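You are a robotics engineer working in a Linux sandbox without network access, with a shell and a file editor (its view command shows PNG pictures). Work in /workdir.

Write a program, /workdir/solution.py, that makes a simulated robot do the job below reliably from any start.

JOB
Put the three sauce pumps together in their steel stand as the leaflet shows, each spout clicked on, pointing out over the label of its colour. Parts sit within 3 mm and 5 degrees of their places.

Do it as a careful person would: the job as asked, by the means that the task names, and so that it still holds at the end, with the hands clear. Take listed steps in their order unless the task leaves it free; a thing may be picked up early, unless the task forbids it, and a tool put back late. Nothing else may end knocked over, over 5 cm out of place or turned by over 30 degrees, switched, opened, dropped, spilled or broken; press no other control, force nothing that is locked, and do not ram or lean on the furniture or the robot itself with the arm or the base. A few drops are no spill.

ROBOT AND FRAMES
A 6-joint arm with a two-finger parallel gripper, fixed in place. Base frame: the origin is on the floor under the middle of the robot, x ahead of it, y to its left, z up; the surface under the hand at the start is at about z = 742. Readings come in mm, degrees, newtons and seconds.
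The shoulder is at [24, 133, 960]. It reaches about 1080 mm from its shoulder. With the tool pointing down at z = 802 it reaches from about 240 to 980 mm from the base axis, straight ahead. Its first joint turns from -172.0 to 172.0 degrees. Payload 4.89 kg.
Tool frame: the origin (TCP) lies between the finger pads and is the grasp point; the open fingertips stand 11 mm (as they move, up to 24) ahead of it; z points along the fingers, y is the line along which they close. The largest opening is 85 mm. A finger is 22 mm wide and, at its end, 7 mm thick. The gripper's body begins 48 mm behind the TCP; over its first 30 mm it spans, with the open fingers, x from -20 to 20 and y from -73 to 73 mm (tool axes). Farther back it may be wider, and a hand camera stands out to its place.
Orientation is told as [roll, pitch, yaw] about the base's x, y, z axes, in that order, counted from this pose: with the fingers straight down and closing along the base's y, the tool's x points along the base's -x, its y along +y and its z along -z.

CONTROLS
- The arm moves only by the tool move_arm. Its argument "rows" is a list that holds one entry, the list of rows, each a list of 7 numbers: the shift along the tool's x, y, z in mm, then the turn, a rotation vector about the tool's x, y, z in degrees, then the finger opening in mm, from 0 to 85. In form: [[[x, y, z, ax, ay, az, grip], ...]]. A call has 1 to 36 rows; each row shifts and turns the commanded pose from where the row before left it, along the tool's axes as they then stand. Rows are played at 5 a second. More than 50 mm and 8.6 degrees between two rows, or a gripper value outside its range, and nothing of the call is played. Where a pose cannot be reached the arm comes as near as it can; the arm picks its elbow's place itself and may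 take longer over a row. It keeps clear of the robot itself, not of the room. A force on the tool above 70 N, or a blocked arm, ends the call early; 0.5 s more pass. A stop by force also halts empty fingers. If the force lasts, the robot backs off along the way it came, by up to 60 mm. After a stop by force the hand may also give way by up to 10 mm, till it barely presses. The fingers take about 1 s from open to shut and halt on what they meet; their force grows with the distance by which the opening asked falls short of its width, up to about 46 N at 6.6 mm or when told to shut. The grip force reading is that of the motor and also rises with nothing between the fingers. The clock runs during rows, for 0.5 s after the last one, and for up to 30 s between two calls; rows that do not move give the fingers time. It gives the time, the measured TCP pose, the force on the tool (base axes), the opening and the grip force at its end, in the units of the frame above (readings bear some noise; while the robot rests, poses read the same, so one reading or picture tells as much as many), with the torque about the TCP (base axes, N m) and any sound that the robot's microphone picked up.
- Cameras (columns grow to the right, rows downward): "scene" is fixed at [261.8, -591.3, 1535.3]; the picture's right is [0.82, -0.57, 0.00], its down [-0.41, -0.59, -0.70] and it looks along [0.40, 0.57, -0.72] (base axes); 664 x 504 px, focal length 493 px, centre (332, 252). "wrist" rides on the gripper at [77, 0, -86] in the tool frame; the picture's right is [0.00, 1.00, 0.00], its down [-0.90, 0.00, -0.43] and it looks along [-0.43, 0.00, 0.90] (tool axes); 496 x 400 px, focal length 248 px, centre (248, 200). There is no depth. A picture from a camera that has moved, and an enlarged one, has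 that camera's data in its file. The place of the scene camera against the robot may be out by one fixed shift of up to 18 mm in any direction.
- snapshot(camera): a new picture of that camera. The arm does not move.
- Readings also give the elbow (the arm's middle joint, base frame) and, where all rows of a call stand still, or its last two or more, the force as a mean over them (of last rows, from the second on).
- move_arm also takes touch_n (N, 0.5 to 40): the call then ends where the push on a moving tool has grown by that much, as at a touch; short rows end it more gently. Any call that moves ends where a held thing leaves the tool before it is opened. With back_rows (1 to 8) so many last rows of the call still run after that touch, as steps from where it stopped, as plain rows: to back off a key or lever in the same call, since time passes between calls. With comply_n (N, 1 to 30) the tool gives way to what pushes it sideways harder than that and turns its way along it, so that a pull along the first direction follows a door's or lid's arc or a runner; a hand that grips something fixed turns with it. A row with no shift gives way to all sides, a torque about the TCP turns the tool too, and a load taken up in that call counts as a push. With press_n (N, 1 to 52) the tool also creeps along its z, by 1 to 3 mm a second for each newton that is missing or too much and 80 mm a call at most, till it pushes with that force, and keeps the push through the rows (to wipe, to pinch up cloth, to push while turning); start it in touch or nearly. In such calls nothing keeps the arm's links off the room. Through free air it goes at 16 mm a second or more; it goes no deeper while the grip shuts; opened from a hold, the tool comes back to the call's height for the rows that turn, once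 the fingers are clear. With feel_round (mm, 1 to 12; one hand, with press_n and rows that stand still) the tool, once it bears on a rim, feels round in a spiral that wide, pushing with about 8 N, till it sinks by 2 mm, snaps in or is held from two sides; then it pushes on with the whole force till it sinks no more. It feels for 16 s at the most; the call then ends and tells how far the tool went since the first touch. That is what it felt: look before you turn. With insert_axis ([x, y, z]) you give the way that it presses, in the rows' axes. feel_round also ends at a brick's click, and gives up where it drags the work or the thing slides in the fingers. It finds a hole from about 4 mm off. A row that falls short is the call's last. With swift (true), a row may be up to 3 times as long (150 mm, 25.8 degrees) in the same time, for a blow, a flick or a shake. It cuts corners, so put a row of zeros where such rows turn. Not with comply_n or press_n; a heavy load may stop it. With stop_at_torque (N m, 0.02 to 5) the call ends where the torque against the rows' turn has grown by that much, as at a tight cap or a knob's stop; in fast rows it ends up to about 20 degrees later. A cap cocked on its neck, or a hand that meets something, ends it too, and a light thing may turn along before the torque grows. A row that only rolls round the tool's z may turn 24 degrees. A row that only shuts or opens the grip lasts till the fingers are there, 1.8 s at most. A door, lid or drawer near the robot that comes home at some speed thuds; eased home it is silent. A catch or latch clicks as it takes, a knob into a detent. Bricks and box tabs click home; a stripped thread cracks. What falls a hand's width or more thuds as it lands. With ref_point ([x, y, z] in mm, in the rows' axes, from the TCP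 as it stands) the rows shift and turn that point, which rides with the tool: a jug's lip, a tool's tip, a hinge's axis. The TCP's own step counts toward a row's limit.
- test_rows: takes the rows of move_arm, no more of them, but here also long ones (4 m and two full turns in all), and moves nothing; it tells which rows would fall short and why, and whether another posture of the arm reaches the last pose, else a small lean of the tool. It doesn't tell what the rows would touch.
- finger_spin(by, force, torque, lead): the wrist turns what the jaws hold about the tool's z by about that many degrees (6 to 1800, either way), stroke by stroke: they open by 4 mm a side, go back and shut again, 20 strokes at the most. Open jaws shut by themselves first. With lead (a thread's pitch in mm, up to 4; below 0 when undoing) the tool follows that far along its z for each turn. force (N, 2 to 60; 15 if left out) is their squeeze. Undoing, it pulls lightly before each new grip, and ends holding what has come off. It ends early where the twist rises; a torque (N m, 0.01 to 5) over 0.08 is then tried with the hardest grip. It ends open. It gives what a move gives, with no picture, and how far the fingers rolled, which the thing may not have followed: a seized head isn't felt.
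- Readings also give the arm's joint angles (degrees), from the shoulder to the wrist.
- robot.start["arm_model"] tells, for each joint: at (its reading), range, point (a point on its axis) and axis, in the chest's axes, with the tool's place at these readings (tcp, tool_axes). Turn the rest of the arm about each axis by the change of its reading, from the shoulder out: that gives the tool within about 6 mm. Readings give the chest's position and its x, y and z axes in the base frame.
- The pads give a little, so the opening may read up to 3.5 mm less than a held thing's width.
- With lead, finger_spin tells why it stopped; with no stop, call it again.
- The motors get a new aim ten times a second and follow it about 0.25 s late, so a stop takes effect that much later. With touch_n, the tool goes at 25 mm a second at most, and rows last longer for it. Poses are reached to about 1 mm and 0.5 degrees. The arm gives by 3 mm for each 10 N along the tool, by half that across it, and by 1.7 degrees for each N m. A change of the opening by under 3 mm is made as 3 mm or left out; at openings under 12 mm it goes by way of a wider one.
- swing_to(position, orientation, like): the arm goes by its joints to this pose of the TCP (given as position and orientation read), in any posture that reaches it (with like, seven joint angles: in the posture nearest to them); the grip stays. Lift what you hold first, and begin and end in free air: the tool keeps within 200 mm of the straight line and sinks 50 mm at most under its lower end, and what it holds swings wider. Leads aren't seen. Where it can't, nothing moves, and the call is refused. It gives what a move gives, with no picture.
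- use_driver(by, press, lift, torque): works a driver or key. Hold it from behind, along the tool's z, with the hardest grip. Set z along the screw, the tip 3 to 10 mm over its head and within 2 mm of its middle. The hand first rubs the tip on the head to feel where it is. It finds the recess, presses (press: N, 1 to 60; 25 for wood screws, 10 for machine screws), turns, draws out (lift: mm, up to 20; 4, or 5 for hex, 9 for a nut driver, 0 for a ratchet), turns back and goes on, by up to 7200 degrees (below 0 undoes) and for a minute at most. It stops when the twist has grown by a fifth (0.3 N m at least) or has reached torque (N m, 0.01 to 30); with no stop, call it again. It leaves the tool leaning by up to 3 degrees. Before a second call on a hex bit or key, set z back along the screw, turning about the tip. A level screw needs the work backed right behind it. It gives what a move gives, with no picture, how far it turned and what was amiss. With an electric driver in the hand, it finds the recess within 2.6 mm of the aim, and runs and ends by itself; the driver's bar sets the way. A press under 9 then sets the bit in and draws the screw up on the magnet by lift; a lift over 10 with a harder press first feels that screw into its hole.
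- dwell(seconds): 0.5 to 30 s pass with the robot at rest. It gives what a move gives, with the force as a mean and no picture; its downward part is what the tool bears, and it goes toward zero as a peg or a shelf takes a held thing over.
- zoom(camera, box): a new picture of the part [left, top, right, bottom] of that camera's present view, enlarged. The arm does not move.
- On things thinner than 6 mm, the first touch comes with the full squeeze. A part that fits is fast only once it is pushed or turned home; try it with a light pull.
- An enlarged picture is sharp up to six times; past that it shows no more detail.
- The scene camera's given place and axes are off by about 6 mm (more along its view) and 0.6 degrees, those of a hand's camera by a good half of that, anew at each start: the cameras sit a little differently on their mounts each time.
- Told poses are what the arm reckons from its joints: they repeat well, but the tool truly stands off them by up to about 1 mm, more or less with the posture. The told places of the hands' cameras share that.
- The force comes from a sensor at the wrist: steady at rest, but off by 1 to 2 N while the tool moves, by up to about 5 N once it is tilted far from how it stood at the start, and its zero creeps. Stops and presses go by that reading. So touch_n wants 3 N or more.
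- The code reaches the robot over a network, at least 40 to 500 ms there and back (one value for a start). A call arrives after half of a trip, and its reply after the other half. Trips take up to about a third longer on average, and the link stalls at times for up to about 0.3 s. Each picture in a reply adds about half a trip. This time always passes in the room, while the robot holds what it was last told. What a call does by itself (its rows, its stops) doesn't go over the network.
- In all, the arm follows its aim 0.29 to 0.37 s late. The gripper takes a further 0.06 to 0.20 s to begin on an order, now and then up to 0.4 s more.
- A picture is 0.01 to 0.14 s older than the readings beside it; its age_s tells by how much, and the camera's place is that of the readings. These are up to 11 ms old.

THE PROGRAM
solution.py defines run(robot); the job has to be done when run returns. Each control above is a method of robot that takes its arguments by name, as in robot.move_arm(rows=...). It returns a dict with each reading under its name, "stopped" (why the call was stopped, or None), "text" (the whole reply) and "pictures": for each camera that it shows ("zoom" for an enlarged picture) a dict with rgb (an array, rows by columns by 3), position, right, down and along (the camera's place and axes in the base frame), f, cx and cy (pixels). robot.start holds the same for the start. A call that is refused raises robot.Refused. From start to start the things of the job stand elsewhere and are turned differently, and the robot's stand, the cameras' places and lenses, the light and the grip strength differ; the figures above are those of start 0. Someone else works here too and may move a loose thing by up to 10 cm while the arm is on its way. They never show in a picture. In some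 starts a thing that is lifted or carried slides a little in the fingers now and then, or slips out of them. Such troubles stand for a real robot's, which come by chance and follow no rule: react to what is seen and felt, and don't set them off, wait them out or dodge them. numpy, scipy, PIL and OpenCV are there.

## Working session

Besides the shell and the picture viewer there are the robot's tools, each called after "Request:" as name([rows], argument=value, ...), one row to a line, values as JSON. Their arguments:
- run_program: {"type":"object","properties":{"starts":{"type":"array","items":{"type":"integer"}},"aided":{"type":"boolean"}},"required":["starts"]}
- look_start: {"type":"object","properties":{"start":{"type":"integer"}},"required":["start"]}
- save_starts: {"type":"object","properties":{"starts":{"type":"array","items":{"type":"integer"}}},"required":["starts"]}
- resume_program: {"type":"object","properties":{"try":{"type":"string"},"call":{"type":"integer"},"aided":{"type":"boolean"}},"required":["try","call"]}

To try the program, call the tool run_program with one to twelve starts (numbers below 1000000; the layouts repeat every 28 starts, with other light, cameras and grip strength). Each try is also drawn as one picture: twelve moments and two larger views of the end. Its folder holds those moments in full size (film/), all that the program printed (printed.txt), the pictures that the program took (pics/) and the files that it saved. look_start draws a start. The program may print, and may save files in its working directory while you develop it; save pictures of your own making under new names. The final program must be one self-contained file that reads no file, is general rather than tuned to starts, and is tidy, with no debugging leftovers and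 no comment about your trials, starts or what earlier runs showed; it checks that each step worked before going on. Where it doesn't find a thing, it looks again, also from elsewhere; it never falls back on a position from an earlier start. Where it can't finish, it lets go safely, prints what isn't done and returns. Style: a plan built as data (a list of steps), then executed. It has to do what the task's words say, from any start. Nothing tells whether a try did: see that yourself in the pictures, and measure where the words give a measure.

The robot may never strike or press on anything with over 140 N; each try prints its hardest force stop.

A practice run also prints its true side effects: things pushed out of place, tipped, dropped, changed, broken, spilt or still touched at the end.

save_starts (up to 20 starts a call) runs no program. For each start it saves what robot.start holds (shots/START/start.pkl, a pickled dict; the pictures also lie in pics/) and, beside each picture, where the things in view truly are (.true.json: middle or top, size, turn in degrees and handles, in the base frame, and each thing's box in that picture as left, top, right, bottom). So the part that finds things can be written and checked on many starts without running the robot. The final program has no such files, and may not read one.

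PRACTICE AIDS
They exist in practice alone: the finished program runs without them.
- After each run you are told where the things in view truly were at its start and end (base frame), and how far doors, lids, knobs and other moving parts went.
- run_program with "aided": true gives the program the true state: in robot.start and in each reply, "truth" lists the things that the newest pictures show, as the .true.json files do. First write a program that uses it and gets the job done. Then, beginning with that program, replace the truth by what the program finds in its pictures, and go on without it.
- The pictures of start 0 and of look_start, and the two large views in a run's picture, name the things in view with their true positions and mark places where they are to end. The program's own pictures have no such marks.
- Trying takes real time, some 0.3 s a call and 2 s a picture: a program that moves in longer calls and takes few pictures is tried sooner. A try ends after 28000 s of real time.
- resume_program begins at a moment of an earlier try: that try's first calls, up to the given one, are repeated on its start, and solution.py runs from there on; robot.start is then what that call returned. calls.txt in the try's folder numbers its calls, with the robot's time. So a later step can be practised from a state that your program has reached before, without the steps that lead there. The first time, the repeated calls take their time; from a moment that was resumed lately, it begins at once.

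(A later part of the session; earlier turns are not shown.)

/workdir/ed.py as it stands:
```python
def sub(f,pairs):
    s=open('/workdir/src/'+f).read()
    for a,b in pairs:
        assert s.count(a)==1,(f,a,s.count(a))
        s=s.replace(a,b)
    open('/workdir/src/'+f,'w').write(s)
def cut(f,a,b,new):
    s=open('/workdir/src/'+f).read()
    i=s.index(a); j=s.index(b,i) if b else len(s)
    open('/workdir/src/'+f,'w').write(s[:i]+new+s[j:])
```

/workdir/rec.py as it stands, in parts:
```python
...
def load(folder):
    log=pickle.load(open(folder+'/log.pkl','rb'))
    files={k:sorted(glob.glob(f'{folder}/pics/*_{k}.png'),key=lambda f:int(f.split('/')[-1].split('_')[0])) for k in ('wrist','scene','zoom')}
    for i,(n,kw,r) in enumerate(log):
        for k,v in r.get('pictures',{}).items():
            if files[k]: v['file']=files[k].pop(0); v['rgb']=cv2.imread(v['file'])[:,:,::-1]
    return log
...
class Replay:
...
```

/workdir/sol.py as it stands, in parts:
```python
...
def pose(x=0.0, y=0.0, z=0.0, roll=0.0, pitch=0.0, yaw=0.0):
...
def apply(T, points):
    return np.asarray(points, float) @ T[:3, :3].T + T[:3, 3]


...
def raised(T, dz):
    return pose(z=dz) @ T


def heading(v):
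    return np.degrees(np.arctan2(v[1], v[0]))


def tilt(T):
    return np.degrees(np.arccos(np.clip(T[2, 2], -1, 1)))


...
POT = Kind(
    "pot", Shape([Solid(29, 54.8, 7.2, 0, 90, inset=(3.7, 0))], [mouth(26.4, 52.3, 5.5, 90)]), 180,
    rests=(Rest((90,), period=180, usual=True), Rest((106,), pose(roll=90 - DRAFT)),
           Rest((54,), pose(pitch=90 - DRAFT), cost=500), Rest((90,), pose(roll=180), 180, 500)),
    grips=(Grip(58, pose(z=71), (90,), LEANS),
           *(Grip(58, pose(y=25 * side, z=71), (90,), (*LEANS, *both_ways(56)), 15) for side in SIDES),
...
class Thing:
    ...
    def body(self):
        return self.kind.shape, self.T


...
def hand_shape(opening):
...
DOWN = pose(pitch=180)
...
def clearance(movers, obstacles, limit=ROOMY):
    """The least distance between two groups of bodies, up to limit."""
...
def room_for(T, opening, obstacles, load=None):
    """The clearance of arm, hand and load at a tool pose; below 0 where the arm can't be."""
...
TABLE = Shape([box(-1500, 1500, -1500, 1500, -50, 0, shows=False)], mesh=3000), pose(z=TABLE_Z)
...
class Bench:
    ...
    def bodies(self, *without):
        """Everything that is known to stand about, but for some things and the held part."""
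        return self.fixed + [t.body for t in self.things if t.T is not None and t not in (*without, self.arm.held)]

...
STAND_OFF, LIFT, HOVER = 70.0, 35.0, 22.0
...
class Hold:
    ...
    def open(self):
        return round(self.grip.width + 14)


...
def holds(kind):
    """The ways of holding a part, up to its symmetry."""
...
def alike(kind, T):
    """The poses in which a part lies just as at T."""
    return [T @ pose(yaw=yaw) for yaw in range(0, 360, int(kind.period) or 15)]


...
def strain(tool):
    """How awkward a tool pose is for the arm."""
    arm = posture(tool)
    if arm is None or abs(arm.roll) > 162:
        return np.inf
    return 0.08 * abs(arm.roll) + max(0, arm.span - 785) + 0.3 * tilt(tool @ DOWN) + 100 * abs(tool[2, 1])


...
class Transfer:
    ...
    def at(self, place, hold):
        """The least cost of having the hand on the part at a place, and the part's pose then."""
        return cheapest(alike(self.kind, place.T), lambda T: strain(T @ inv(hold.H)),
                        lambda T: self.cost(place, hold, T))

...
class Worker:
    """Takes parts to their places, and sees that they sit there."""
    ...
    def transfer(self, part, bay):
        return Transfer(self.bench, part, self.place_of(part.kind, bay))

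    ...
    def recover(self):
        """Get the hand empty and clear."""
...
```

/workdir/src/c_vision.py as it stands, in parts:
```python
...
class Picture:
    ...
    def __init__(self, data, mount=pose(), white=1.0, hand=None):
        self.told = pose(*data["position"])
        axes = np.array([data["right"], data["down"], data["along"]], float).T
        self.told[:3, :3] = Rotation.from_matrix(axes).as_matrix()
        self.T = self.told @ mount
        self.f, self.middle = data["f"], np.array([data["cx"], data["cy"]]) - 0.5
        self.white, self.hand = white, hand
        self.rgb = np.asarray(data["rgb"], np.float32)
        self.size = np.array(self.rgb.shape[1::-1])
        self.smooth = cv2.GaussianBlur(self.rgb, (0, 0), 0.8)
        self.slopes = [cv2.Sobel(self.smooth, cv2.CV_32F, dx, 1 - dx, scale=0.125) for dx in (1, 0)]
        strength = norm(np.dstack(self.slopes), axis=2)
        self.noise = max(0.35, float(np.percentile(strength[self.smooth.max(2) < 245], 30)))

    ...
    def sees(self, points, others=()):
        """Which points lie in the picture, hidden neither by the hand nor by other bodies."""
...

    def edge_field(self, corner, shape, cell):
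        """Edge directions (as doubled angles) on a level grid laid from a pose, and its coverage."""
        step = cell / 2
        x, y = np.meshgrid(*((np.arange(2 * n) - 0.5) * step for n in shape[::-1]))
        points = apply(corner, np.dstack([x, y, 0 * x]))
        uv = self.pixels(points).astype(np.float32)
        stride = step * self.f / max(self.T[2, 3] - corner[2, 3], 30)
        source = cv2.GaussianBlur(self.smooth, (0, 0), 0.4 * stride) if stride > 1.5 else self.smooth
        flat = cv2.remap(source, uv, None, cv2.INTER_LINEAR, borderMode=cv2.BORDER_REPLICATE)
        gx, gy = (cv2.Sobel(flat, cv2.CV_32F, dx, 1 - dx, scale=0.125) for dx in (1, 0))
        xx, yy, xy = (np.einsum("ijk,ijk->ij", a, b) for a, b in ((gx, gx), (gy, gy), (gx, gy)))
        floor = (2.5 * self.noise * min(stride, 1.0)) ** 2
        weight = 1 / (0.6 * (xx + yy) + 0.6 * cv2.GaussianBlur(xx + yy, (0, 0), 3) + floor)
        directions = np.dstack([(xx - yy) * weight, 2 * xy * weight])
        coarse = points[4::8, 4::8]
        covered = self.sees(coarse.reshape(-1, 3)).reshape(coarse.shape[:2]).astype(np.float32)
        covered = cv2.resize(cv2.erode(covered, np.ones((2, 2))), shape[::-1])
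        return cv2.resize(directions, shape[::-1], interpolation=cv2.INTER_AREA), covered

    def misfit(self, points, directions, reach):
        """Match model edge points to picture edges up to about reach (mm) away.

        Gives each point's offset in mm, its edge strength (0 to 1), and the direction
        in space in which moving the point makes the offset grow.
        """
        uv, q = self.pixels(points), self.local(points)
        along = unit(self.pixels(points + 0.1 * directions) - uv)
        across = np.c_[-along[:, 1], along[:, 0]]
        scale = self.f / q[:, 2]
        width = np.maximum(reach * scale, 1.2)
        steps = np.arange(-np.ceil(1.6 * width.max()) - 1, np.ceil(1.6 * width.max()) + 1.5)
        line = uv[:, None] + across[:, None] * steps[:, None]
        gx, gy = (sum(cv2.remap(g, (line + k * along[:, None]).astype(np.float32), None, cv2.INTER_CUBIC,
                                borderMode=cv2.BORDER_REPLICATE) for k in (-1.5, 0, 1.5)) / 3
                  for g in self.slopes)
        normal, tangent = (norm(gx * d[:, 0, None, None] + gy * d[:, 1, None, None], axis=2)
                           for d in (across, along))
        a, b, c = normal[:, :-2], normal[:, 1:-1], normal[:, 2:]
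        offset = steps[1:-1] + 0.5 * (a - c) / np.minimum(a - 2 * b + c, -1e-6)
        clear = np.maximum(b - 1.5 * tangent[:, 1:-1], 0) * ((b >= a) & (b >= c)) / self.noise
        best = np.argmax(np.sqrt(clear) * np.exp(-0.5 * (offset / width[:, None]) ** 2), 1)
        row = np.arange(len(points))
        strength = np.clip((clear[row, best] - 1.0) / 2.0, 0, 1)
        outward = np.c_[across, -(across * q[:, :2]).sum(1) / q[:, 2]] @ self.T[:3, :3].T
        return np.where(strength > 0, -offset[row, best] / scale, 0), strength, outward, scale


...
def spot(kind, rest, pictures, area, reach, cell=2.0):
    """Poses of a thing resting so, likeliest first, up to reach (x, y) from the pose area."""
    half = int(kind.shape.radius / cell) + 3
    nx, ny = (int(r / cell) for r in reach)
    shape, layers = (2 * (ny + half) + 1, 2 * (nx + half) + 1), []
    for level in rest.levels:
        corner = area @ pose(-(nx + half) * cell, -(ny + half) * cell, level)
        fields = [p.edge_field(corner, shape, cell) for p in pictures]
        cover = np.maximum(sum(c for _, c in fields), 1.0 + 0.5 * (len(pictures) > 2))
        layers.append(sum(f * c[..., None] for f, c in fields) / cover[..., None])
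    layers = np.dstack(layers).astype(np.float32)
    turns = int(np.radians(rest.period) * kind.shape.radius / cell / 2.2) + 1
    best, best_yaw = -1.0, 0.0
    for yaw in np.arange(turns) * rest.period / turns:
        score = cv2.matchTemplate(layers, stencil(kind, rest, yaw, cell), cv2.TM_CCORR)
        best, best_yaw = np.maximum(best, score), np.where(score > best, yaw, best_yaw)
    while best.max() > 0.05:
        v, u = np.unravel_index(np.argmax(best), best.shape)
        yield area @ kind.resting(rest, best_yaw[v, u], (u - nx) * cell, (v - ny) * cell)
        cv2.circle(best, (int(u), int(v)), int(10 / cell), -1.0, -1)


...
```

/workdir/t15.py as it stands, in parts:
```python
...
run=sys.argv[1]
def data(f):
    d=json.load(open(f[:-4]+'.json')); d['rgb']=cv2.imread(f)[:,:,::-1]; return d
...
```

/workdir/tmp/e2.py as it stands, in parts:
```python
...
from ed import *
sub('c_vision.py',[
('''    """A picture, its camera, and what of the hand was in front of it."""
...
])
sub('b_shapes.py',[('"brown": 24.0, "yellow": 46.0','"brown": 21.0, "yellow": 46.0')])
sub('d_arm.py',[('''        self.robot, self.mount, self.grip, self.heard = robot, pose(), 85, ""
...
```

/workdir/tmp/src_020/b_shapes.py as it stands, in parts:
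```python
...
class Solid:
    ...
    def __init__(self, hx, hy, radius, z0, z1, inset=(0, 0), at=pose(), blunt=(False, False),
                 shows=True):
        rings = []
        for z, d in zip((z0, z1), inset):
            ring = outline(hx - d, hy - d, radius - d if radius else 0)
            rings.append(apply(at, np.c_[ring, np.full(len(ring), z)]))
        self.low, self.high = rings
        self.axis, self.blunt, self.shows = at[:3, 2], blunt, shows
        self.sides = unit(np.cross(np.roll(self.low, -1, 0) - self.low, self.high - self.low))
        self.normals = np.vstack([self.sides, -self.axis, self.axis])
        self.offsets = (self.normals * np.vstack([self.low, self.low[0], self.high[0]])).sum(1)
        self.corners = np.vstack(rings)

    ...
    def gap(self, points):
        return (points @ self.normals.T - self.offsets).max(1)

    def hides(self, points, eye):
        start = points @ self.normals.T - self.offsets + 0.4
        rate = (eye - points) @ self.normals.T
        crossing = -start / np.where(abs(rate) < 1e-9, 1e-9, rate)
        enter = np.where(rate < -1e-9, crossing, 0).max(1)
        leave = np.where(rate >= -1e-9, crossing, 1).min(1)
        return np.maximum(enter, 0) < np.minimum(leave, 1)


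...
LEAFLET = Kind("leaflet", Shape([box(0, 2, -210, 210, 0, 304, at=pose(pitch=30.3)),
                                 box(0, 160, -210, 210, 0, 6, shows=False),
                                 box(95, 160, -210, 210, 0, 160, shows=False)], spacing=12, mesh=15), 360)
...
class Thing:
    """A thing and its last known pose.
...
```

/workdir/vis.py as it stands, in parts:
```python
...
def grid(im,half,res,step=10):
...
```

```bash
cd /workdir && cat src/g_work.py; cat rec.py; cat t15.py; cat ed.py
```

```text
# ---------------------------------------------------------------- handling parts

JIGGLES = ((0, -1, 8), (1, 0, -8), (0, 1, 15), (-1, 0, -15), (0, -1.5, 22), (0, 1.5, -22))


class Worker:
    """Takes parts to their places, and sees that they sit there."""

    def __init__(self, robot):
        self.arm = Arm(robot)
        self.bench = Bench(self.arm)
        self.chosen = {}

    def place_of(self, kind, bay):
        T = self.bench.stand.T @ pose(BAYS[bay])
        for below in STACK[:STACK.index(kind) + 1]:
            T = T @ below.seat
        return Place(T, [self.bench.stand, *self.bench.stacks[bay]][STACK.index(kind)], kind.entry)

    def transfer(self, part, bay):
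        return Transfer(self.bench, part, self.place_of(part.kind, bay))

    def choose(self, kind, bay):
        """The part that was begun with for this bay, else the one that is easiest to take there."""
        bench = self.bench
        if (kind, bay) not in self.chosen:
            parts = [t for t in bench.loose if t.kind is kind and t.colour in ("", bench.labels[bay])
                     and t not in self.chosen.values()]
            self.chosen[kind, bay] = min(parts, key=lambda t: (t.lost, t.lost or self.transfer(t, bay).direct()[0]))
        if self.chosen[kind, bay].lost:
            bench.find(self.chosen[kind, bay])
        return self.chosen[kind, bay]

    def approach(self, part, bay):
        """Bring the open hand over a part that is seen to be there; gives the hold and the next place."""
        arm, bench = self.arm, self.bench
        for attempt in range(5):
            transfer = self.transfer(part, bay)
            hold, place = transfer.first_move()
            if hold is None:
                raise Trouble(f"there is no way to grip the {part.name}")
            part.T = before = transfer.at(transfer.here, hold)[1]
            arm.grip = hold.open
            if not bench.travel(part.T @ inv(hold.H) @ pose(z=-STAND_OFF)):
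                raise Trouble(f"there is no way to the {part.name}")
            picture = arm.picture()
            gone = bench.refresh(picture, part)
            new = bench.examine(part, part.T, [picture], part.askew, best_fit)
            print("   look", part.name, round(new.score, 2), np.round(untwist(inv(part.T) @ new.T), 1))
            if new.score > LIKELY and new.colour not in (None, part.colour):
                for spout in bench.loose:
                    spout.lost |= spout.colour in (new.colour, part.colour)
            elif new.score > LIKELY:
                part.T = turned_like(part.kind, new.T, before)
            else:
                print("MOVED", part.name, round(new.score, 2))
                part.lost = True
                gone.append(part)
            for thing in gone:
                bench.find_near(thing, [] if attempt else [picture])
            if part.lost:
                bench.find(part)
            elif not gone and max(apart(before, part.T, part.kind)) < 6:
                if transfer.cost(transfer.here, hold, part.T) < np.inf:
                    return hold, place
        raise Trouble(f"the {part.name} doesn't stay where it is seen")

    def grip(self, part, hold):
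        """Put the fingers round a part, see that it is still there, and close them."""
        arm = self.arm
        tool = part.T @ inv(hold.H)
        arm.move(tool @ pose(z=-STAND_OFF + 5))
        if not arm.move(tool, step=10, touch_n=6):
            part.lost = True
            raise Trouble(f"the fingers met something at the {part.name}")
        seen = self.bench.examine(part, part.T, [arm.picture()], part.askew)
        print("   round", round(seen.score, 2), np.round(untwist(inv(part.T) @ seen.T), 1), end="")
        if seen.score < FAINT or max(apart(part.T, seen.T, part.kind)) > 5:
            part.lost = True
            raise Trouble(f"the {part.name} isn't between the fingers")
        arm.tare = arm.force[2]
        arm.fingers(hold.grip.width - part.kind.squeeze)
        print("   grip", arm.opening, np.round(untwist(inv(tool) @ arm.T), 1), arm.force)
        if not -3.6 < arm.opening - hold.grip.width < 2.5:
            part.lost = True
            raise Trouble(f"the fingers didn't close on the {part.name}")
        arm.held, arm.hold = part, Hold(inv(arm.T) @ part.T, hold.grip, hold.cost)

    def release(self):
        arm = self.arm
        arm.held.T, arm.held.askew, arm.held = arm.in_hand, False, None
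        arm.fingers(arm.hold.open)
        arm.move(arm.T @ pose(z=-STAND_OFF), step=15)

    def close_up(self, *points):
        return self.arm.picture(np.vstack([apply(self.arm.in_hand, self.arm.held.kind.shape.corners), *points]))

    def measure_hold(self, picture):
        """Find in a picture how the held part lies in the fingers."""
        arm, part = self.arm, self.arm.held
        pads = arm.T @ pose(z=fingertip(arm.opening) - arm.hold.grip.depth)
        T, score = best_fit(part.kind.shape, arm.in_hand, [picture], [3, 1, 3, 1, 3, 4], self.bench.bodies(), pads)
        change = untwist(inv(pads) @ T @ inv(arm.in_hand) @ pads)
        print("SLID " + part.name if abs(change).max() > 2.8 else "   hand", round(score, 2), np.round(change, 1))
        if score < LIKELY:
            raise Trouble(f"the {part.name} isn't to be made out in the fingers")
        arm.hold.H = inv(arm.T) @ T

    def measure_seat(self, picture, bay):
        """Fit the stand and the part that is to bear the held one; gives the pose of its seat."""
        arm, bench, kind = self.arm, self.bench, self.arm.held.kind
        support = self.place_of(kind, bay).support
        for thing in dict.fromkeys([bench.stand, support]):
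            others = [(kind.shape, arm.in_hand), *bench.bodies(thing)]
            T, score = fit(thing.kind.shape, thing.T, [picture], [2, 2, 0.02, 0.01, 0.01, 0.3], others,
                           reach=(2.5, 1.8, 1.2, 0.7, 0.5))
            print("   support", thing.name, round(score, 2), np.round(untwist(inv(thing.T) @ T), 1)[[0, 1, 5]], end=";")
            if score > LIKELY:
                bench.put(thing, T)
            elif thing is bench.stand and score < FAINT and picture.share(*thing.body, others) > 0.15:
                thing.lost = True
                raise Trouble("the stand has been moved")
        T = self.place_of(kind, bay).T
        if support is not bench.stand:
            T[:2, 3] = (support.T @ kind.seat)[:2, 3]
        return turned_like(kind, T, arm.in_hand)

    def move_part(self, *poses, **options):
        return self.arm.move(*[T @ inv(self.arm.hold.H) for T in poses], **options)

    def carry(self, place):
        """Bring the held part over a place; gives the pose that it is to have there."""
        arm = self.arm
        _, T = Transfer(self.bench, arm.held, place).at(place, arm.hold)
        if T is None or not self.bench.travel(raised(T, place.entry + HOVER) @ inv(arm.hold.H)):
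            raise Trouble(f"there is no way to the place of the {arm.held.name}")
        arm.tare = arm.force[2]
        return T

    def lower(self, force, *poses):
        """Lower the held part through poses till it meets a force."""
        self.move_part(*poses, step=4, touch_n=force)
        self.arm.ease()

    def set_down(self, place):
        T = self.carry(place)
        self.measure_hold(self.close_up())
        self.move_part(raised(T, HOVER))
        self.lower(5, raised(T, -6))
        self.release()

    def line_up(self, bay):
        """Bring the held part right over its seat; gives its pose there."""
        arm, kind = self.arm, self.arm.held.kind
        T = self.carry(self.place_of(kind, bay))
        for _ in range(4):
            picture = self.close_up(apply(T, mouth(45, 45, 0, kind.entry)))
            self.measure_hold(picture)
            T = self.measure_seat(picture, bay)
            hover = raised(T, kind.entry + HOVER)
            off = max(apart(hover, arm.in_hand, kind))
            print(" off", round(off, 1))
            if off > 10:
                T = self.carry(self.place_of(kind, bay))
                continue
            self.move_part(hover)
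            if off < 3:
                return T
        raise Trouble(f"the {arm.held.name} can't be lined up")

    def insert(self, bay):
        """Put the held part into its seat, as far as the grip can push it."""
        arm, kind = self.arm, self.arm.held.kind
        home = min(4.5, 0.36 * kind.entry)
        for _ in range(3):
            T = self.line_up(bay)
            self.lower(8, raised(T, -5))
            short = (arm.in_hand - T)[2, 3]
            print("   lower", round(short, 1), arm.force, np.round((arm.in_hand - T)[:2, 3], 1))
            if kind.push and short < kind.entry - 3:
                self.lower(30, raised(T, -9))
                print("   push", round((arm.in_hand - T)[2, 3], 1), arm.force, arm.heard)
                return
            for x, y, spin in JIGGLES:
                if short < home or short > kind.entry - 4:
                    break
                aside = T @ pose(x, y, yaw=spin * (kind.period == 0))
                self.move_part(raised(aside, short + 2.5))
                self.lower(8, raised(aside, short - 6), raised(T @ pose(yaw=spin * (kind.period == 0)), -5))
                short = (arm.in_hand - T)[2, 3]
                print("JIGGLE", kind.name, round(short, 1))
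            if short < home:
                return
            print("SHORT", kind.name, round(short, 1))
            arm.move(raised(arm.T, kind.entry + HOVER - short), step=10)
        self.bench.stand.lost = True
        raise Trouble(f"the {arm.held.name} doesn't go in")

    def centre(self, bay):
        """Shift and turn the held part within its seat's play till it is right at its place."""
        arm, kind = self.arm, self.arm.held.kind
        for _ in range(4):
            now = arm.in_hand
            place = turned_like(kind, self.place_of(kind, bay).T, now)
            shift, spin = (place - now)[:2, 3], heading((inv(now) @ place)[:, 0])
            print("   centre", np.round(shift, 1), round(spin, 1), np.round(arm.force, 1), end="")
            if norm(shift) < 0.6 and abs(spin) < 1 and arm.push < 4:
                break
            self.move_part(pose(*shift, GIVE * max(arm.push - 1, 0)) @ now @ pose(yaw=spin))
        print()

    def put_in(self, part, bay):
        """Take a part to its seat, regripping it on the way if need be."""
        for _ in range(5):
            hold, place = self.approach(part, bay)
            print("  ", part.name, np.round(part.centre), "lean", round(tilt(part.T @ inv(hold.H) @ DOWN)))
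            self.grip(part, hold)
            if not self.arm.move(raised(self.arm.T, LIFT), step=8, touch_n=15):
                raise Trouble(f"the {part.name} is caught")
            if place.support:
                self.arm.heard = ""
                self.insert(bay)
                part.clicked = "snap" in self.arm.heard
                self.centre(bay)
                return self.release()
            print("STOPOVER", part.name, round(tilt(part.T)), round(tilt(place.T)), hold.grip.width)
            self.set_down(place)
        raise Trouble(f"the {part.name} can't be gripped so that it goes in")

    def true_up(self, part, bay):
        """Grip a seated part again and centre it."""
        self.grip(part, self.approach(part, bay)[0])
        try:
            self.measure_hold(self.close_up())
            self.centre(bay)
        finally:
            if self.arm.held:
                self.release()

    def press(self, part, bay):
        """Push a part home with the shut fingertips."""
        arm = self.arm
        top = apply(part.T, [0, 0, part.kind.shape.high[2]])
        home = apply(self.place_of(part.kind, bay).T, [0, 0, part.kind.shape.high[2]])
        tools = [pose(*top, yaw=yaw) @ DOWN @ pose(z=-fingertip(0)) for yaw in ALL_ROUND]
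        _, tool = cheapest(tools, strain, lambda T: access(raised(T, home[2] - top[2]), 0, LIFT,
                                                           self.bench.bodies(part), [TABLE]))
        arm.fingers(0)
        if tool is None or not self.bench.travel(raised(tool, 25)):
            raise Trouble(f"there is no way to press the {part.name}")
        arm.heard, arm.tare = "", arm.force[2]
        arm.move(raised(tool, home[2] - top[2] - 15), step=4, touch_n=8)
        print("   touch", np.round(untwist(inv(tool) @ arm.T), 1), arm.force, arm.heard)
        arm.play([np.zeros(6)] * 8, press_n=part.kind.push)
        print("   press", np.round(untwist(inv(tool) @ arm.T), 1)[:3], arm.force, arm.heard)
        arm.ease()
        arm.move(raised(tool, home[2] - top[2] + 60), step=15)
        part.T, part.clicked = raised(part.T, home[2] - top[2]), part.clicked or "snap" in arm.heard

    def remedy(self, part, bay, leeway):
        """Look how a part sits; gives what has to be done about it, or None where it sits well."""
        kind, place = part.kind, self.place_of(part.kind, bay).T
        if norm((part.T - place)[:2, 3]) > 10:
            return self.put_in
        pictures, part.T = [], turned_like(kind, part.T, place)
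        if norm(self.arm.T[:3, 3] - apply(place, [0, 0, kind.shape.high[2]])) < 110:
            pictures.append(self.arm.picture(apply(place, kind.shape.corners)))
        for closely in (False, True)[not pictures:]:
            if closely:
                pictures += self.bench.view(part.centre, 200, slants=(45, 30))
            starts = [part.T] + [raised(place, z) for z in np.arange(0, kind.entry + 5, 5) if closely]
            slack, others = [2, 2, 3, 1, 1, 4], self.bench.bodies(part)
            T, _ = max((fit(kind.shape, T, pictures, slack, others) for T in starts), key=lambda f: f[1])
            T, score = best_fit(kind.shape, T, pictures, slack, others, T @ pose(z=kind.shape.centre[2]))
            T = turned_like(kind, T, place)
            x, y, z = apply(inv(place) @ T, kind.shape.centre) - kind.shape.centre
            seated = score > LIKELY and z < 2.5 and tilt(inv(place) @ T) < 2.5
            centred = np.hypot(x, y) < leeway and apart(place, T, kind)[1] < 1.6 * leeway
            print("   sits" if seated and centred or not closely else "NOT SITTING", part.name, round(score, 2), np.round([x, y, z], 1), np.round(untwist(inv(place) @ T)[3:], 1))
            if seated and (centred or kind is SPOUT and not part.clicked):
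                break
        if score <= LIKELY:
            part.lost = True
            raise Trouble(f"the {part.name} isn't to be seen in its place")
        part.T, part.askew = (T @ pose(z=-z), False) if seated else (T, True)
        if not seated:
            return self.press if kind.push and z < kind.entry - 3 else self.put_in
        if kind is SPOUT and not part.clicked:
            return self.press
        return None if centred else self.true_up

    def fit_part(self, kind, bay):
        """Put a part of this kind in its place in a bay, and go on till it is seen to sit well."""
        if self.bench.stand.lost:
            self.bench.find(self.bench.stand)
        part, leeway = self.choose(kind, bay), 1.8
        for _ in range(6):
            remedy = self.remedy(part, bay, leeway)
            if remedy is None:
                if part in self.bench.loose:
                    self.bench.loose.remove(part)
                    self.bench.stacks[bay].append(part)
                return
            remedy(part, bay)
            leeway = min(leeway + 0.5 * (remedy == self.true_up), 2.8)
        raise Trouble(f"the {part.name} doesn't sit")

    def put_aside(self):
        """Set the held part down on a free spot, or else on whatever is under it."""
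        arm = self.arm
        arm.held.T = arm.in_hand
        transfer = Transfer(self.bench, arm.held, Place(arm.in_hand))
        for places in transfer.stopovers():
            _, place = cheapest(places, lambda p: p.cost, lambda p: p.cost + transfer.at(p, arm.hold)[0])
            if place and self.bench.travel(raised(transfer.at(place, arm.hold)[1], 2 * HOVER) @ inv(arm.hold.H)):
                break
        self.lower(5, raised(arm.in_hand, TABLE_Z - 20 - apply(arm.in_hand, arm.held.kind.shape.corners)[:, 2].min()))
        part = arm.held
        self.release()
        part.lost = True

    def recover(self):
        """Get the hand empty and clear."""
        arm = self.arm
        for _ in range(3):
            try:
                if arm.held:
                    self.put_aside()
                elif room_for(arm.T, round(arm.opening), [TABLE, *self.bench.bodies()]) < ROOMY - 1:
                    if arm.opening > arm.grip + 1.5:
                        arm.fingers(arm.opening + 12)
                    arm.move(arm.T @ pose(z=-STAND_OFF), step=15)
                return
            except Trouble as trouble:
                print(f"Trouble (free the hand): {trouble}.")

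    def withdraw(self):
        """Take the hand up and away from the work."""
        if not any(self.bench.travel(overhead(self.arm.T, TABLE_Z + z, inward))
                   for z in (340, 300, 400) for inward in (60, 0)):
            raise Trouble("there is no way up")
import pickle, cv2, glob, numpy as np
def strip(r):
    if not isinstance(r,dict): return r
    r=dict(r)
    if 'pictures' in r: r['pictures']={k:{a:b for a,b in v.items() if a!='rgb'} for k,v in r['pictures'].items()}
    return r
class Recorder:
    def __init__(s,robot):
        s.robot=robot; s.start=robot.start; s.Refused=robot.Refused; s.log=[('start',{},strip(robot.start))]; s.truth=robot.start.get('truth')
    def __getattr__(s,name):
        def call(**kw):
            r=getattr(s.robot,name)(**kw); s.log.append((name,kw,strip(r)))
            if isinstance(r,dict) and r.get('truth'): s.truth=r['truth']
            return r
        return call
    def save(s): pickle.dump(s.log,open('log.pkl','wb'))
def load(folder):
    log=pickle.load(open(folder+'/log.pkl','rb'))
    files={k:sorted(glob.glob(f'{folder}/pics/*_{k}.png'),key=lambda f:int(f.split('/')[-1].split('_')[0])) for k in ('wrist','scene','zoom')}
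    for i,(n,kw,r) in enumerate(log):
        for k,v in r.get('pictures',{}).items():
            if files[k]: v['file']=files[k].pop(0); v['rgb']=cv2.imread(v['file'])[:,:,::-1]
    return log
class End(BaseException): pass
class Replay:
    class Refused(Exception): pass
    def __init__(s,folder,upto=10**9):
        s.log=load(folder); s.start=s.log[0][2]; s.i=0; s.upto=upto
    def __getattr__(s,name):
        def call(**kw):
            s.i+=1
            if s.i>=min(len(s.log),s.upto) or s.log[s.i][0]!=name: raise End(s.i,name)
            return s.log[s.i][2]
        return call
import sys,glob,json,time,resource,cv2,numpy as np,sol
from sol import *
run=sys.argv[1]
def data(f):
    d=json.load(open(f[:-4]+'.json')); d['rgb']=cv2.imread(f)[:,:,::-1]; return d
files=sorted(glob.glob(run+'/pics/*.png'))
wr=[data(f) for f in files if 'wrist' in f]; sc=[data(f) for f in files if 'scene' in f]
class Stop(Exception): pass
class Fake:
    Refused=ZeroDivisionError
    def __init__(s): s.k=0; s.t=time.process_time(); s.start=s.reply(); s.start['pictures']={'wrist':wr[0]}
    def reply(s):
        dt=time.process_time()-s.t
        if dt>1.5: print('gap %.1f s'%dt, 'rss',resource.getrusage(0).ru_maxrss//1024)
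        s.t=time.process_time()
        if s.k>=len(wr): raise Stop
        T=Picture(wr[s.k]).T@inv(CAMERA); y,p,r=Rotation.from_matrix((T@inv(DOWN))[:3,:3]).as_euler('ZYX',degrees=True)
        return dict(position=T[:3,3],orientation=[r,p,y],opening=85.,ft_force=[0,0,0],stopped=None,text='')
    def move_arm(s,**k): s.k+=1; return s.reply()
    def snapshot(s,camera): return dict(s.reply(),pictures={camera:wr[s.k] if camera=='wrist' else sc[-1]})
wr=wr[:13]+wr[-1:]
try: sol.run(Fake())
except Stop: pass
def sub(f,pairs):
    s=open('/workdir/src/'+f).read()
    for a,b in pairs:
        assert s.count(a)==1,(f,a,s.count(a))
        s=s.replace(a,b)
    open('/workdir/src/'+f,'w').write(s)
def cut(f,a,b,new):
    s=open('/workdir/src/'+f).read()
    i=s.index(a); j=s.index(b,i) if b else len(s)
    open('/workdir/src/'+f,'w').write(s[:i]+new+s[j:])
```

```bash
cd /workdir && python t15.py runs/021_start25; ls runs/021_start25/pics | head -20; cat runs/021_start25/out.txt | head; python - <<'E'
import cv2,glob
print({cv2.imread(f).shape for f in glob.glob('/workdir/runs/021_start25/pics/*.png')})
E
python t16.py runs/021_start25
```

```text
gap 3.1 s rss 227
   stand 0.68 0.78 4 [-0.4  1.3 -0.2  0.3 -0.   0.1]
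   parts [('stand', 0.68), ('drainer', 0.71), ('pot', 0.72), ('pot', 0.72), ('pot', 0.61), ('lid', 0.76), ('lid', 0.71), ('lid', 0.66), ('barrel', 0.75), ('barrel', 0.69), ('barrel', 0.67), ('plunger', 0.49), ('plunger', 0.46), ('plunger', 0.44), ('red spout', 0.0), ('brown spout', 0.68), ('yellow spout', 0.75)]
gap 40.7 s rss 530
000_scene.json
000_scene.png
000_wrist.json
000_wrist.png
001_scene.json
001_scene.png
003_wrist.json
003_wrist.png
006_wrist.json
006_wrist.png
008_wrist.json
008_wrist.png
011_wrist.json
011_wrist.png
013_wrist.json
013_wrist.png
016_wrist.json
016_wrist.png
018_wrist.json
018_wrist.png
   stand 0.68 0.78 4 [-0.4  1.3 -0.2  0.3 -0.   0.1]
   parts [('stand', 0.68), ('drainer', 0.71), ('pot', 0.73), ('pot', 0.72), ('pot', 0.61), ('lid', 0.76), ('lid', 0.71), ('lid', 0.66), ('barrel', 0.75), ('barrel', 0.69), ('barrel', 0.67), ('plunger', 0.49), ('plunger', 0.46), ('plunger', 0.44), ('red spout', 0.0), ('brown spout', 0.68), ('yellow spout', 0.75)]
   parts [('stand', 0.68), ('drainer', 0.71), ('pot', 0.73), ('pot', 0.72), ('pot', 0.61), ('lid', 0.76), ('lid', 0.71), ('lid', 0.66), ('barrel', 0.75), ('barrel', 0.69), ('barrel', 0.67), ('plunger', 0.49), ('plunger', 0.46), ('plunger', 0.44), ('red spout', 0.74), ('brown spout', 0.68), ('yellow spout', 0.75)]
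   look pot 0.88 [ 0.3 -1.4 -0.1 -1.   0.  -0.1]
   pot [890. 257. 786.] lean 2
   round 0.82 [-0.3  0.5 -0.  -0.1 -0.   0.1]   grip 57.6 [ 0.3  0.2 -0.3  0.  -0.  -0.1] [-0.2  0.3  0.5]
SLID pot 0.71 [-0.8 -0.2 12.5 -0.2 -0.2 -0.1]
   support stand 0.77 [ 0.2  0.3 -0.1]; off 12.1
   hand 0.7 [-0.1  0.   0.6 -0.  -0.  -0.1]
   support stand 0.81 [ 0.1  0.  -0. ]; off 0.4
{(504, 664, 3), (400, 496, 3)}
import 79
gap 2.7 s rss 228
   stand 0.68 0.78 4 [-0.4  1.3 -0.2  0.3 -0.   0.1]
   parts [('stand', 0.68), ('drainer', 0.71), ('pot', 0.72), ('pot', 0.72), ('pot', 0.61), ('lid', 0.76), ('lid', 0.71), ('lid', 0.66), ('barrel', 0.75), ('barrel', 0.69), ('barrel', 0.67), ('plunger', 0.49), ('plunger', 0.46), ('plunger', 0.44), ('red spout', 0.0), ('brown spout', 0.68), ('yellow spout', 0.75)]
gap 39.0 s rss 531find_mat 1.2 s rss 128 peak 130
sweep 0.7 s rss 184 peak 184
find_mat 1.2 s rss 184 peak 184
discover 1.2 s rss 228 peak 228
calibrate 2.9 s rss 230 peak 230
discover 6.1 s rss 393 peak 480
discover 30.0 s rss 396 peak 531
```

```bash
cd /workdir && cp -r src tmp/src_021 && python - <<'E'
from ed import *
sub('c_vision.py',[
('''        self.rgb = np.asarray(data["rgb"], np.float32)
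        self.size = np.array(self.rgb.shape[1::-1])
        self.smooth = cv2.GaussianBlur(self.rgb, (0, 0), 0.8)
''','''        self.smooth = cv2.GaussianBlur(np.asarray(data["rgb"], np.float32), (0, 0), 0.8)
        self.size = np.array(self.smooth.shape[1::-1])
''')])
cut('c_vision.py','    def edge_field(','    def misfit(','''    def edge_field(self, corner, shape, cell):
        """Edge directions (as doubled angles) and a weight of 1 where the picture shows a level grid."""
        x, y = np.meshgrid(*((np.arange(0, n, 4) + 1.5) * cell for n in shape[::-1]))
        shown = self.sees(apply(corner, np.c_[x.ravel(), y.ravel(), 0 * x.ravel()])).reshape(x.shape)
        shown = cv2.resize(cv2.erode(np.float32(shown), np.ones((2, 2))), None, fx=4, fy=4)[:shape[0], :shape[1]]
        left, top, width, height = cv2.boundingRect(np.uint8(shown > 0))
        field = np.dstack([shown] * 3)
        if width:
            step = cell / 2
            plane = inv(self.T) @ corner @ pose(left * cell - step / 2, top * cell - step / 2)
            lens = np.c_[np.diag([self.f, self.f, 0])[:, :2], [*self.middle, 1]]
            stride = step * self.f / max(self.T[2, 3] - corner[2, 3], 30)
            source = cv2.GaussianBlur(self.smooth, (0, 0), 0.4 * stride) if stride > 1.5 else self.smooth
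            flat = cv2.warpPerspective(source, lens @ plane[:3, [0, 1, 3]] * [step, step, 1], (2 * width, 2 * height),
                                       flags=cv2.INTER_LINEAR | cv2.WARP_INVERSE_MAP, borderMode=cv2.BORDER_REPLICATE)
            gx, gy = (cv2.Sobel(flat, cv2.CV_32F, dx, 1 - dx, scale=0.125) for dx in (1, 0))
            xx, yy, xy = (cv2.transform(a * b, np.ones((1, 3))) for a, b in ((gx, gx), (gy, gy), (gx, gy)))
            floor = np.float32(2.5 * self.noise * min(stride, 1.0)) ** 2
            weight = 1 / (0.6 * (xx + yy) + 0.6 * cv2.GaussianBlur(xx + yy, (0, 0), 3) + floor)
            directions = cv2.merge([(xx - yy) * weight, 2 * xy * weight])
            field[top:top + height, left:left + width, :2] *= cv2.resize(directions, (width, height),
                                                                         interpolation=cv2.INTER_AREA)
        return field

''')
sub('c_vision.py',[
('''        fields = [p.edge_field(corner, shape, cell) for p in pictures]
        cover = np.maximum(sum(c for _, c in fields), 1.0 + 0.5 * (len(pictures) > 2))
        layers.append(sum(f * c[..., None] for f, c in fields) / cover[..., None])
''','''        total = sum(p.edge_field(corner, shape, cell) for p in pictures)
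        layers.append(total[..., :2] / np.maximum(total[..., 2:], 1.0 + 0.5 * (len(pictures) > 2)))
''')])
E
sh build.sh; python t16.py runs/021_start25 2>&1 | head -12; python - <<'E' 2>&1 | grep -v "^ *$" | head -60
import cProfile,pstats,sys
sys.argv=['x','runs/021_start24']
sys.argv[1]='runs/021_start26'
cProfile.run(open('/workdir/t15.py').read(),'/tmp/p.prof')
pstats.Stats('/tmp/p.prof').sort_stats('cumtime').print_stats(30)
E
```

```text
find_mat 1.4 s rss 123 peak 127
sweep 0.7 s rss 166 peak 166
find_mat 1.2 s rss 166 peak 166
discover 1.0 s rss 170 peak 170
calibrate 3.1 s rss 198 peak 198
discover 5.2 s rss 223 peak 233
discover 22.7 s rss 220 peak 259
import 80
gap 2.6 s rss 170
   stand 0.68 0.78 4 [-0.4  1.3 -0.2  0.3 -0.   0.1]
   parts [('stand', 0.68), ('drainer', 0.71), ('pot', 0.72), ('pot', 0.72), ('pot', 0.61), ('lid', 0.76), ('lid', 0.71), ('lid', 0.66), ('barrel', 0.75), ('barrel', 0.69), ('barrel', 0.67), ('plunger', 0.49), ('plunger', 0.46), ('plunger', 0.44), ('red spout', 0.0), ('brown spout', 0.68), ('yellow spout', 0.75)]
gap 31.2 s rss 259
gap 2.7 s rss 170
   stand 0.61 0.79 4 [ 3.4 -0.4  1.2  0.3  0.1 -0.3]
   parts [('stand', 0.61), ('drainer', 0.74), ('pot', 0.68), ('pot', 0.67), ('pot', 0.62), ('lid', 0.72), ('lid', 0.68), ('lid', 0.6), ('barrel', 0.68), ('barrel', 0.66), ('barrel', 0.59), ('plunger', 0.46), ('plunger', 0.4), ('plunger', 0.39), ('red spout', 0.65), ('brown spout', 0.65), ('yellow spout', 0.67)]
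gap 38.6 s rss 260
GONE barrel 0.07
GONE brown spout 0.01
   look pot 0.0 [-0.  0.  0.  0.  0.  0.]
MOVED pot 0.0
gap 3.5 s rss 260
Thu Dec 31 20:46:57 2026    /tmp/p.prof
         12668877 function calls (12647687 primitive calls) in 46.590 seconds
   Ordered by: cumulative time
   List reduced from 2448 to 30 due to restriction <30>
   ncalls  tottime  percall  cumtime  percall filename:lineno(function)
    391/1    0.007    0.000   46.645   46.645 {built-in method builtins.exec}
        1    0.000    0.000   45.475   45.475 /workdir/sol.py:1692(run)
        1    0.000    0.000   45.475   45.475 /workdir/sol.py:1679(execute)
        4    0.000    0.000   45.475   11.369 /workdir/sol.py:1667(carry_out)
        4    0.000    0.000   37.846    9.461 /workdir/sol.py:1062(discover)
        8    0.001    0.000   37.838    4.730 /workdir/sol.py:1055(flat_fits)
        1    0.000    0.000   34.574   34.574 /workdir/sol.py:1009(find_parts)
    11572    0.372    0.000   24.996    0.002 /workdir/sol.py:499(matches)
      272    0.184    0.001   23.170    0.085 /workdir/sol.py:520(fit)
      107    0.004    0.000   22.943    0.214 /workdir/sol.py:1019(examine)
      101    0.001    0.000   16.147    0.160 /workdir/sol.py:1042(guesses)
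       70    0.001    0.000   16.140    0.231 /workdir/sol.py:1049(<genexpr>)
      172    0.244    0.001   16.065    0.093 /workdir/sol.py:575(spot)
    12059    0.970    0.000   14.543    0.001 /workdir/sol.py:425(sees)
      577   12.260    0.021   12.260    0.021 {matchTemplate}
       11    0.001    0.000   11.809    1.074 /workdir/sol.py:542(best_fit)
7418/7382    0.003    0.000   11.034    0.001 {built-in method builtins.max}
      169    0.001    0.000   11.023    0.065 /workdir/sol.py:548(<genexpr>)
    36726    0.246    0.000   10.882    0.000 /workdir/sol.py:172(hides)
   144060    5.889    0.000   10.602    0.000 /workdir/sol.py:125(hides)
   582961    7.065    0.000    7.065    0.000 {method 'reduce' of 'numpy.ufunc' objects}
    11568    0.134    0.000    6.441    0.001 {built-in method builtins.sum}
        1    0.000    0.000    6.258    6.258 /workdir/sol.py:984(find_stand)
     5422    1.116    0.000    5.934    0.001 /workdir/sol.py:471(misfit)
    12069    0.869    0.000    5.268    0.000 /workdir/sol.py:179(seen_from)
        1    0.000    0.000    4.013    4.013 /workdir/sol.py:1591(fit_part)
        1    0.000    0.000    3.672    3.672 /workdir/sol.py:1511(put_in)
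        1    0.000    0.000    3.672    3.672 /workdir/sol.py:1333(approach)
        1    0.000    0.000    3.240    3.240 /workdir/sol.py:629(calibrate)
```

```bash
cd /workdir && python - <<'E'
from ed import *
sub('b_shapes.py',[
('''        self.offsets = (self.normals * np.vstack([self.low, self.low[0], self.high[0]])).sum(1)
''','''        self.offsets = (self.normals * np.vstack([self.low, self.low[0], self.high[0]])).sum(1, keepdims=True)
'''),
('''        return (points @ self.normals.T - self.offsets).max(1)
''','''        return (self.normals @ points.T - self.offsets).max(0)
'''),
('''        start = points @ self.normals.T - self.offsets + 0.4
        rate = (eye - points) @ self.normals.T
''','''        start = self.normals @ points.T - self.offsets + 0.4
        rate = self.normals @ (eye - points).T
'''),
('crossing, 0).max(1)','crossing, 0).max(0)'),('crossing, 1).min(1)','crossing, 1).min(0)')])
E
sh build.sh; cat t11.py; cat rp.py; grep -v "^  " runs/021_start23/out.txt; grep -v "^  " runs/021_start13/out.txt
cat > st.py <<'E'
"""replay a run until a Trouble text appears; pickle the bench state"""
import sys,pickle,io,contextlib,numpy as np,sol,rec
def dump(b,f):
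    pickle.dump(dict(mat=b.mat,fixed=[T for _,T in b.fixed],labels=b.labels,arm=b.arm.T,
      things=[(t.kind.name,t.T,t.colour,t.lost,t.askew,next((i for i,s in enumerate(b.stacks) if t in s),None)) for t in b.things]),open(f,'wb'))
def restore(f):
    d=pickle.load(open(f,'rb'))
    class R:
        start=dict(position=[450,244,1050],orientation=[0,0,0],opening=85.,ft_force=[0,0,0],stopped=None,text='')
    w=sol.Worker(R); b=w.bench; b.mat=d['mat']; b.labels=d['labels']; w.arm.T=d['arm']
    b.fixed=list(zip([sol.ROOM,sol.LEAFLET.shape],d['fixed'])); b.loose=[]
    for n,T,c,l,a,s in d['things']:
        t=sol.Thing(getattr(sol,n.upper()),T,0.5,c,l,a)
        if n=='stand': b.stand=t
        elif n=='drainer': b.drainer=t
        elif s is None: b.loose.append(t)
        else: b.stacks[s].append(t)
    return w
if __name__=='__main__':
    run,text,out=sys.argv[1:4]
    def carry_out(step,worker):
        for _ in range(3):
            try: step.action(*step.arguments); return True
            except sol.Trouble as t:
                print(t)
                if text in str(t): dump(worker.bench,out); raise SystemExit
                worker.recover()
    sol.carry_out=carry_out
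    sol.run(rec.Replay(run))
E
python st.py runs/021_start23 "no way to grip" tmp/s23.pkl | tail -3 & python st.py runs/021_start13 "no way to grip" tmp/s13.pkl | tail -3; wait
```

```text
from sol import *
import time
np.set_printoptions(suppress=True,precision=1,linewidth=180)
for k in STACK:
    H=holds(k); print(k.name,len(H),'of',sum(len(g.turns)*len(g.leans) for g in k.grips),[f'{sum(h.grip is g for h in H)}/{len(g.turns)*len(g.leans)}' for g in k.grips])
    for r in k.rests:
        T=raised(k.resting(r,0),TABLE_Z); P=apply(T,k.shape.corners); low=P[P[:,2]<TABLE_Z+.5]
        ok=[(k.grips.index(h.grip),round(tilt(A@inv(h.H)@DOWN)),round(clearance([(hand_shape(h.open),A@inv(h.H))],[TABLE]))) for h in H for A in alike(k,T)[:1 if r.period==0 else None] if (A@inv(h.H))[2,2]<-.3 and abs((A@inv(h.H))[2,1])<.25]
        ok=sorted(set(o for o in ok if o[2]>=1))
        print('  rest',r.levels,'top',round(P[:,2].max()-TABLE_Z,1),'foot',np.ptp(low,axis=0)[:2],{g:[(t,c) for gg,t,c in ok if gg==g][:5] for g in set(o[0] for o in ok)} if not r.usual else len(ok))
import sys,sol,time
from rec import *
t=time.time()
try: sol.run(Replay(sys.argv[1],int(sys.argv[2]) if len(sys.argv)>2 else 10**9))
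except End as e: print('end',e)
print('time',time.time()-t)
Trouble (fit the pot of pump 3): the pot slipped out of the fingers.
SEARCH pot [802. 400. 768.] 0.67 [802. 399. 768.] 87 0.7 False
Trouble (fit the pot of pump 3): there is no way to grip the pot.
Trouble (fit the pot of pump 3): there is no way to grip the pot.
Trouble (fit the pot of pump 3): there is no way to grip the pot.
Trouble (fit the pot of pump 3): there is no way to grip the pot.
Trouble (fit the pot of pump 3): there is no way to grip the pot.
Not done: fit the pot of pump 3; fit the lid of pump 1; fit the lid of pump 2; fit the lid of pump 3; fit the barrel of pump 1; fit the barrel of pump 2; fit the barrel of pump 3; fit the plunger of pump 1; fit the plunger of pump 2; fit the plunger of pump 3; fit the spout of pump 1; fit the spout of pump 2; fit the spout of pump 3; look over pump 1; look over pump 2; look over pump 3.
Trouble (fit the pot of pump 2): the pot slipped out of the fingers.
SEARCH pot [694. 443. 768.] 0.61 [693. 443. 767.] 87 0.64 False
Trouble (fit the pot of pump 2): there is no way to grip the pot.
Trouble (fit the pot of pump 2): there is no way to grip the pot.
Trouble (fit the pot of pump 2): there is no way to grip the pot.
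Trouble (fit the pot of pump 2): there is no way to grip the pot.
Trouble (fit the pot of pump 2): there is no way to grip the pot.
Not done: fit the pot of pump 2; fit the lid of pump 1; fit the lid of pump 2; fit the lid of pump 3; fit the barrel of pump 1; fit the barrel of pump 2; fit the barrel of pump 3; fit the plunger of pump 1; fit the plunger of pump 2; fit the plunger of pump 3; fit the spout of pump 1; fit the spout of pump 2; fit the spout of pump 3; look over pump 1; look over pump 2; look over pump 3.
the pot slipped out of the fingers
SEARCH pot [694. 443. 768.] 0.61 [693. 443. 767.] 87 0.64 False
there is no way to grip the pot
the pot slipped out of the fingers
SEARCH pot [802. 400. 768.] 0.67 [802. 399. 768.] 87 0.7 False
there is no way to grip the pot
```

```bash
cd /workdir && cat > t17.py <<'E'
import sys,st
from sol import *
np.set_printoptions(suppress=True,precision=1,linewidth=180)
w=st.restore(sys.argv[1]); b=w.bench
part=[t for t in b.loose if t.kind is POT and tilt(t.T)>45][0]
print('pot',part.centre,'opening',heading(part.T[:,2]),'in mat',apply(inv(b.mat),part.centre),'mat',b.mat[:3,3],heading(b.mat[:,0]))
tr=w.transfer(part,2)
for h in holds(POT):
    for T in alike(POT,part.T):
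        tool=T@inv(h.H)
        if tool[2,2]<-.3:
            poses=[tool, tool @ pose(z=-STAND_OFF), raised(tool, 35)]
            print(POT.grips.index(h.grip),'tilt',round(tilt(tool@DOWN)),'strain',[round(min(strain(p),999)) for p in poses],'table',round(clearance([(hand_shape(h.open), tool)], [TABLE])),
              [(next((t.name for t in b.things if t.T is body[1]),'fixed'),round(r)) for body in b.bodies(part) for r in [min(room_for(p,h.open,[body]) for p in poses)] if -100<r<2], 'goal',round(min(tr.at(tr.goal,h)[0],999)))
E
python t17.py tmp/s23.pkl; python t17.py tmp/s13.pkl; ls runs/021_start23 runs/021_start23/film
```

```text
pot [802.4 399.2 767.6] opening 92.54246113374657 in mat [177.8 439.3  26.6] mat [623.5 -39.6 741. ] -0.15207119788415321
5 tilt 63 strain [999, 999, 999] table 15 [] goal 19
5 tilt 63 strain [999, 999, 999] table -15 [] goal 18
5 tilt 53 strain [999, 999, 999] table 15 [] goal 23
5 tilt 53 strain [999, 999, 999] table 9 [] goal 20
5 tilt 63 strain [999, 999, 999] table 15 [] goal 20
5 tilt 63 strain [999, 999, 999] table -14 [] goal 17
5 tilt 53 strain [999, 999, 999] table 15 [] goal 24
5 tilt 53 strain [999, 999, 999] table 10 [] goal 20
7 tilt 53 strain [999, 999, 999] table 15 [] goal 23
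8 tilt 53 strain [999, 999, 999] table 10 [] goal 20
9 tilt 53 strain [999, 999, 999] table 9 [] goal 20
10 tilt 53 strain [999, 999, 999] table 15 [] goal 24
11 tilt 42 strain [40, 999, 42] table 13 [] goal 27
12 tilt 42 strain [46, 999, 48] table 13 [] goal 22
13 tilt 42 strain [999, 999, 999] table 12 [] goal 23
14 tilt 42 strain [999, 999, 999] table 12 [] goal 28
pot [693.2 443.2 767.4] opening 113.08525682041756 in mat [ 74.3 480.   26.4] mat [620.2 -37.  741. ] 0.14119410945984742
5 tilt 63 strain [25, 25, 25] table 14 [] goal 22
5 tilt 63 strain [999, 999, 999] table -12 [] goal 13
5 tilt 53 strain [23, 23, 23] table 14 [] goal 33
5 tilt 53 strain [49, 999, 50] table 12 [] goal 16
5 tilt 63 strain [999, 999, 999] table 16 [] goal 24
5 tilt 63 strain [31, 32, 31] table -14 [] goal 14
5 tilt 53 strain [44, 999, 45] table 16 [] goal 999
5 tilt 53 strain [28, 28, 28] table 10 [] goal 17
7 tilt 53 strain [23, 23, 23] table 14 [] goal 28
8 tilt 53 strain [28, 28, 28] table 10 [] goal 17
9 tilt 53 strain [51, 999, 52] table 12 [] goal 16
10 tilt 53 strain [45, 999, 47] table 16 [] goal 999
11 tilt 42 strain [20, 20, 20] table 11 [] goal 999
12 tilt 42 strain [24, 24, 24] table 11 [] goal 20
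13 tilt 42 strain [26, 999, 27] table 14 [] goal 19
14 tilt 42 strain [22, 999, 24] table 14 [] goal 999
runs/021_start23:
calls.txt
film
film.png
log.pkl
out.txt
pics
printed.txt
solution.py

runs/021_start23/film:
00_0s.png
01_7s.png
02_25s.png
03_43s.png
04_62s.png
05_77s.png
06_96s.png
07_109s.png
08_131s.png
09_146s.png
10_200s.png
11_226s.png
```

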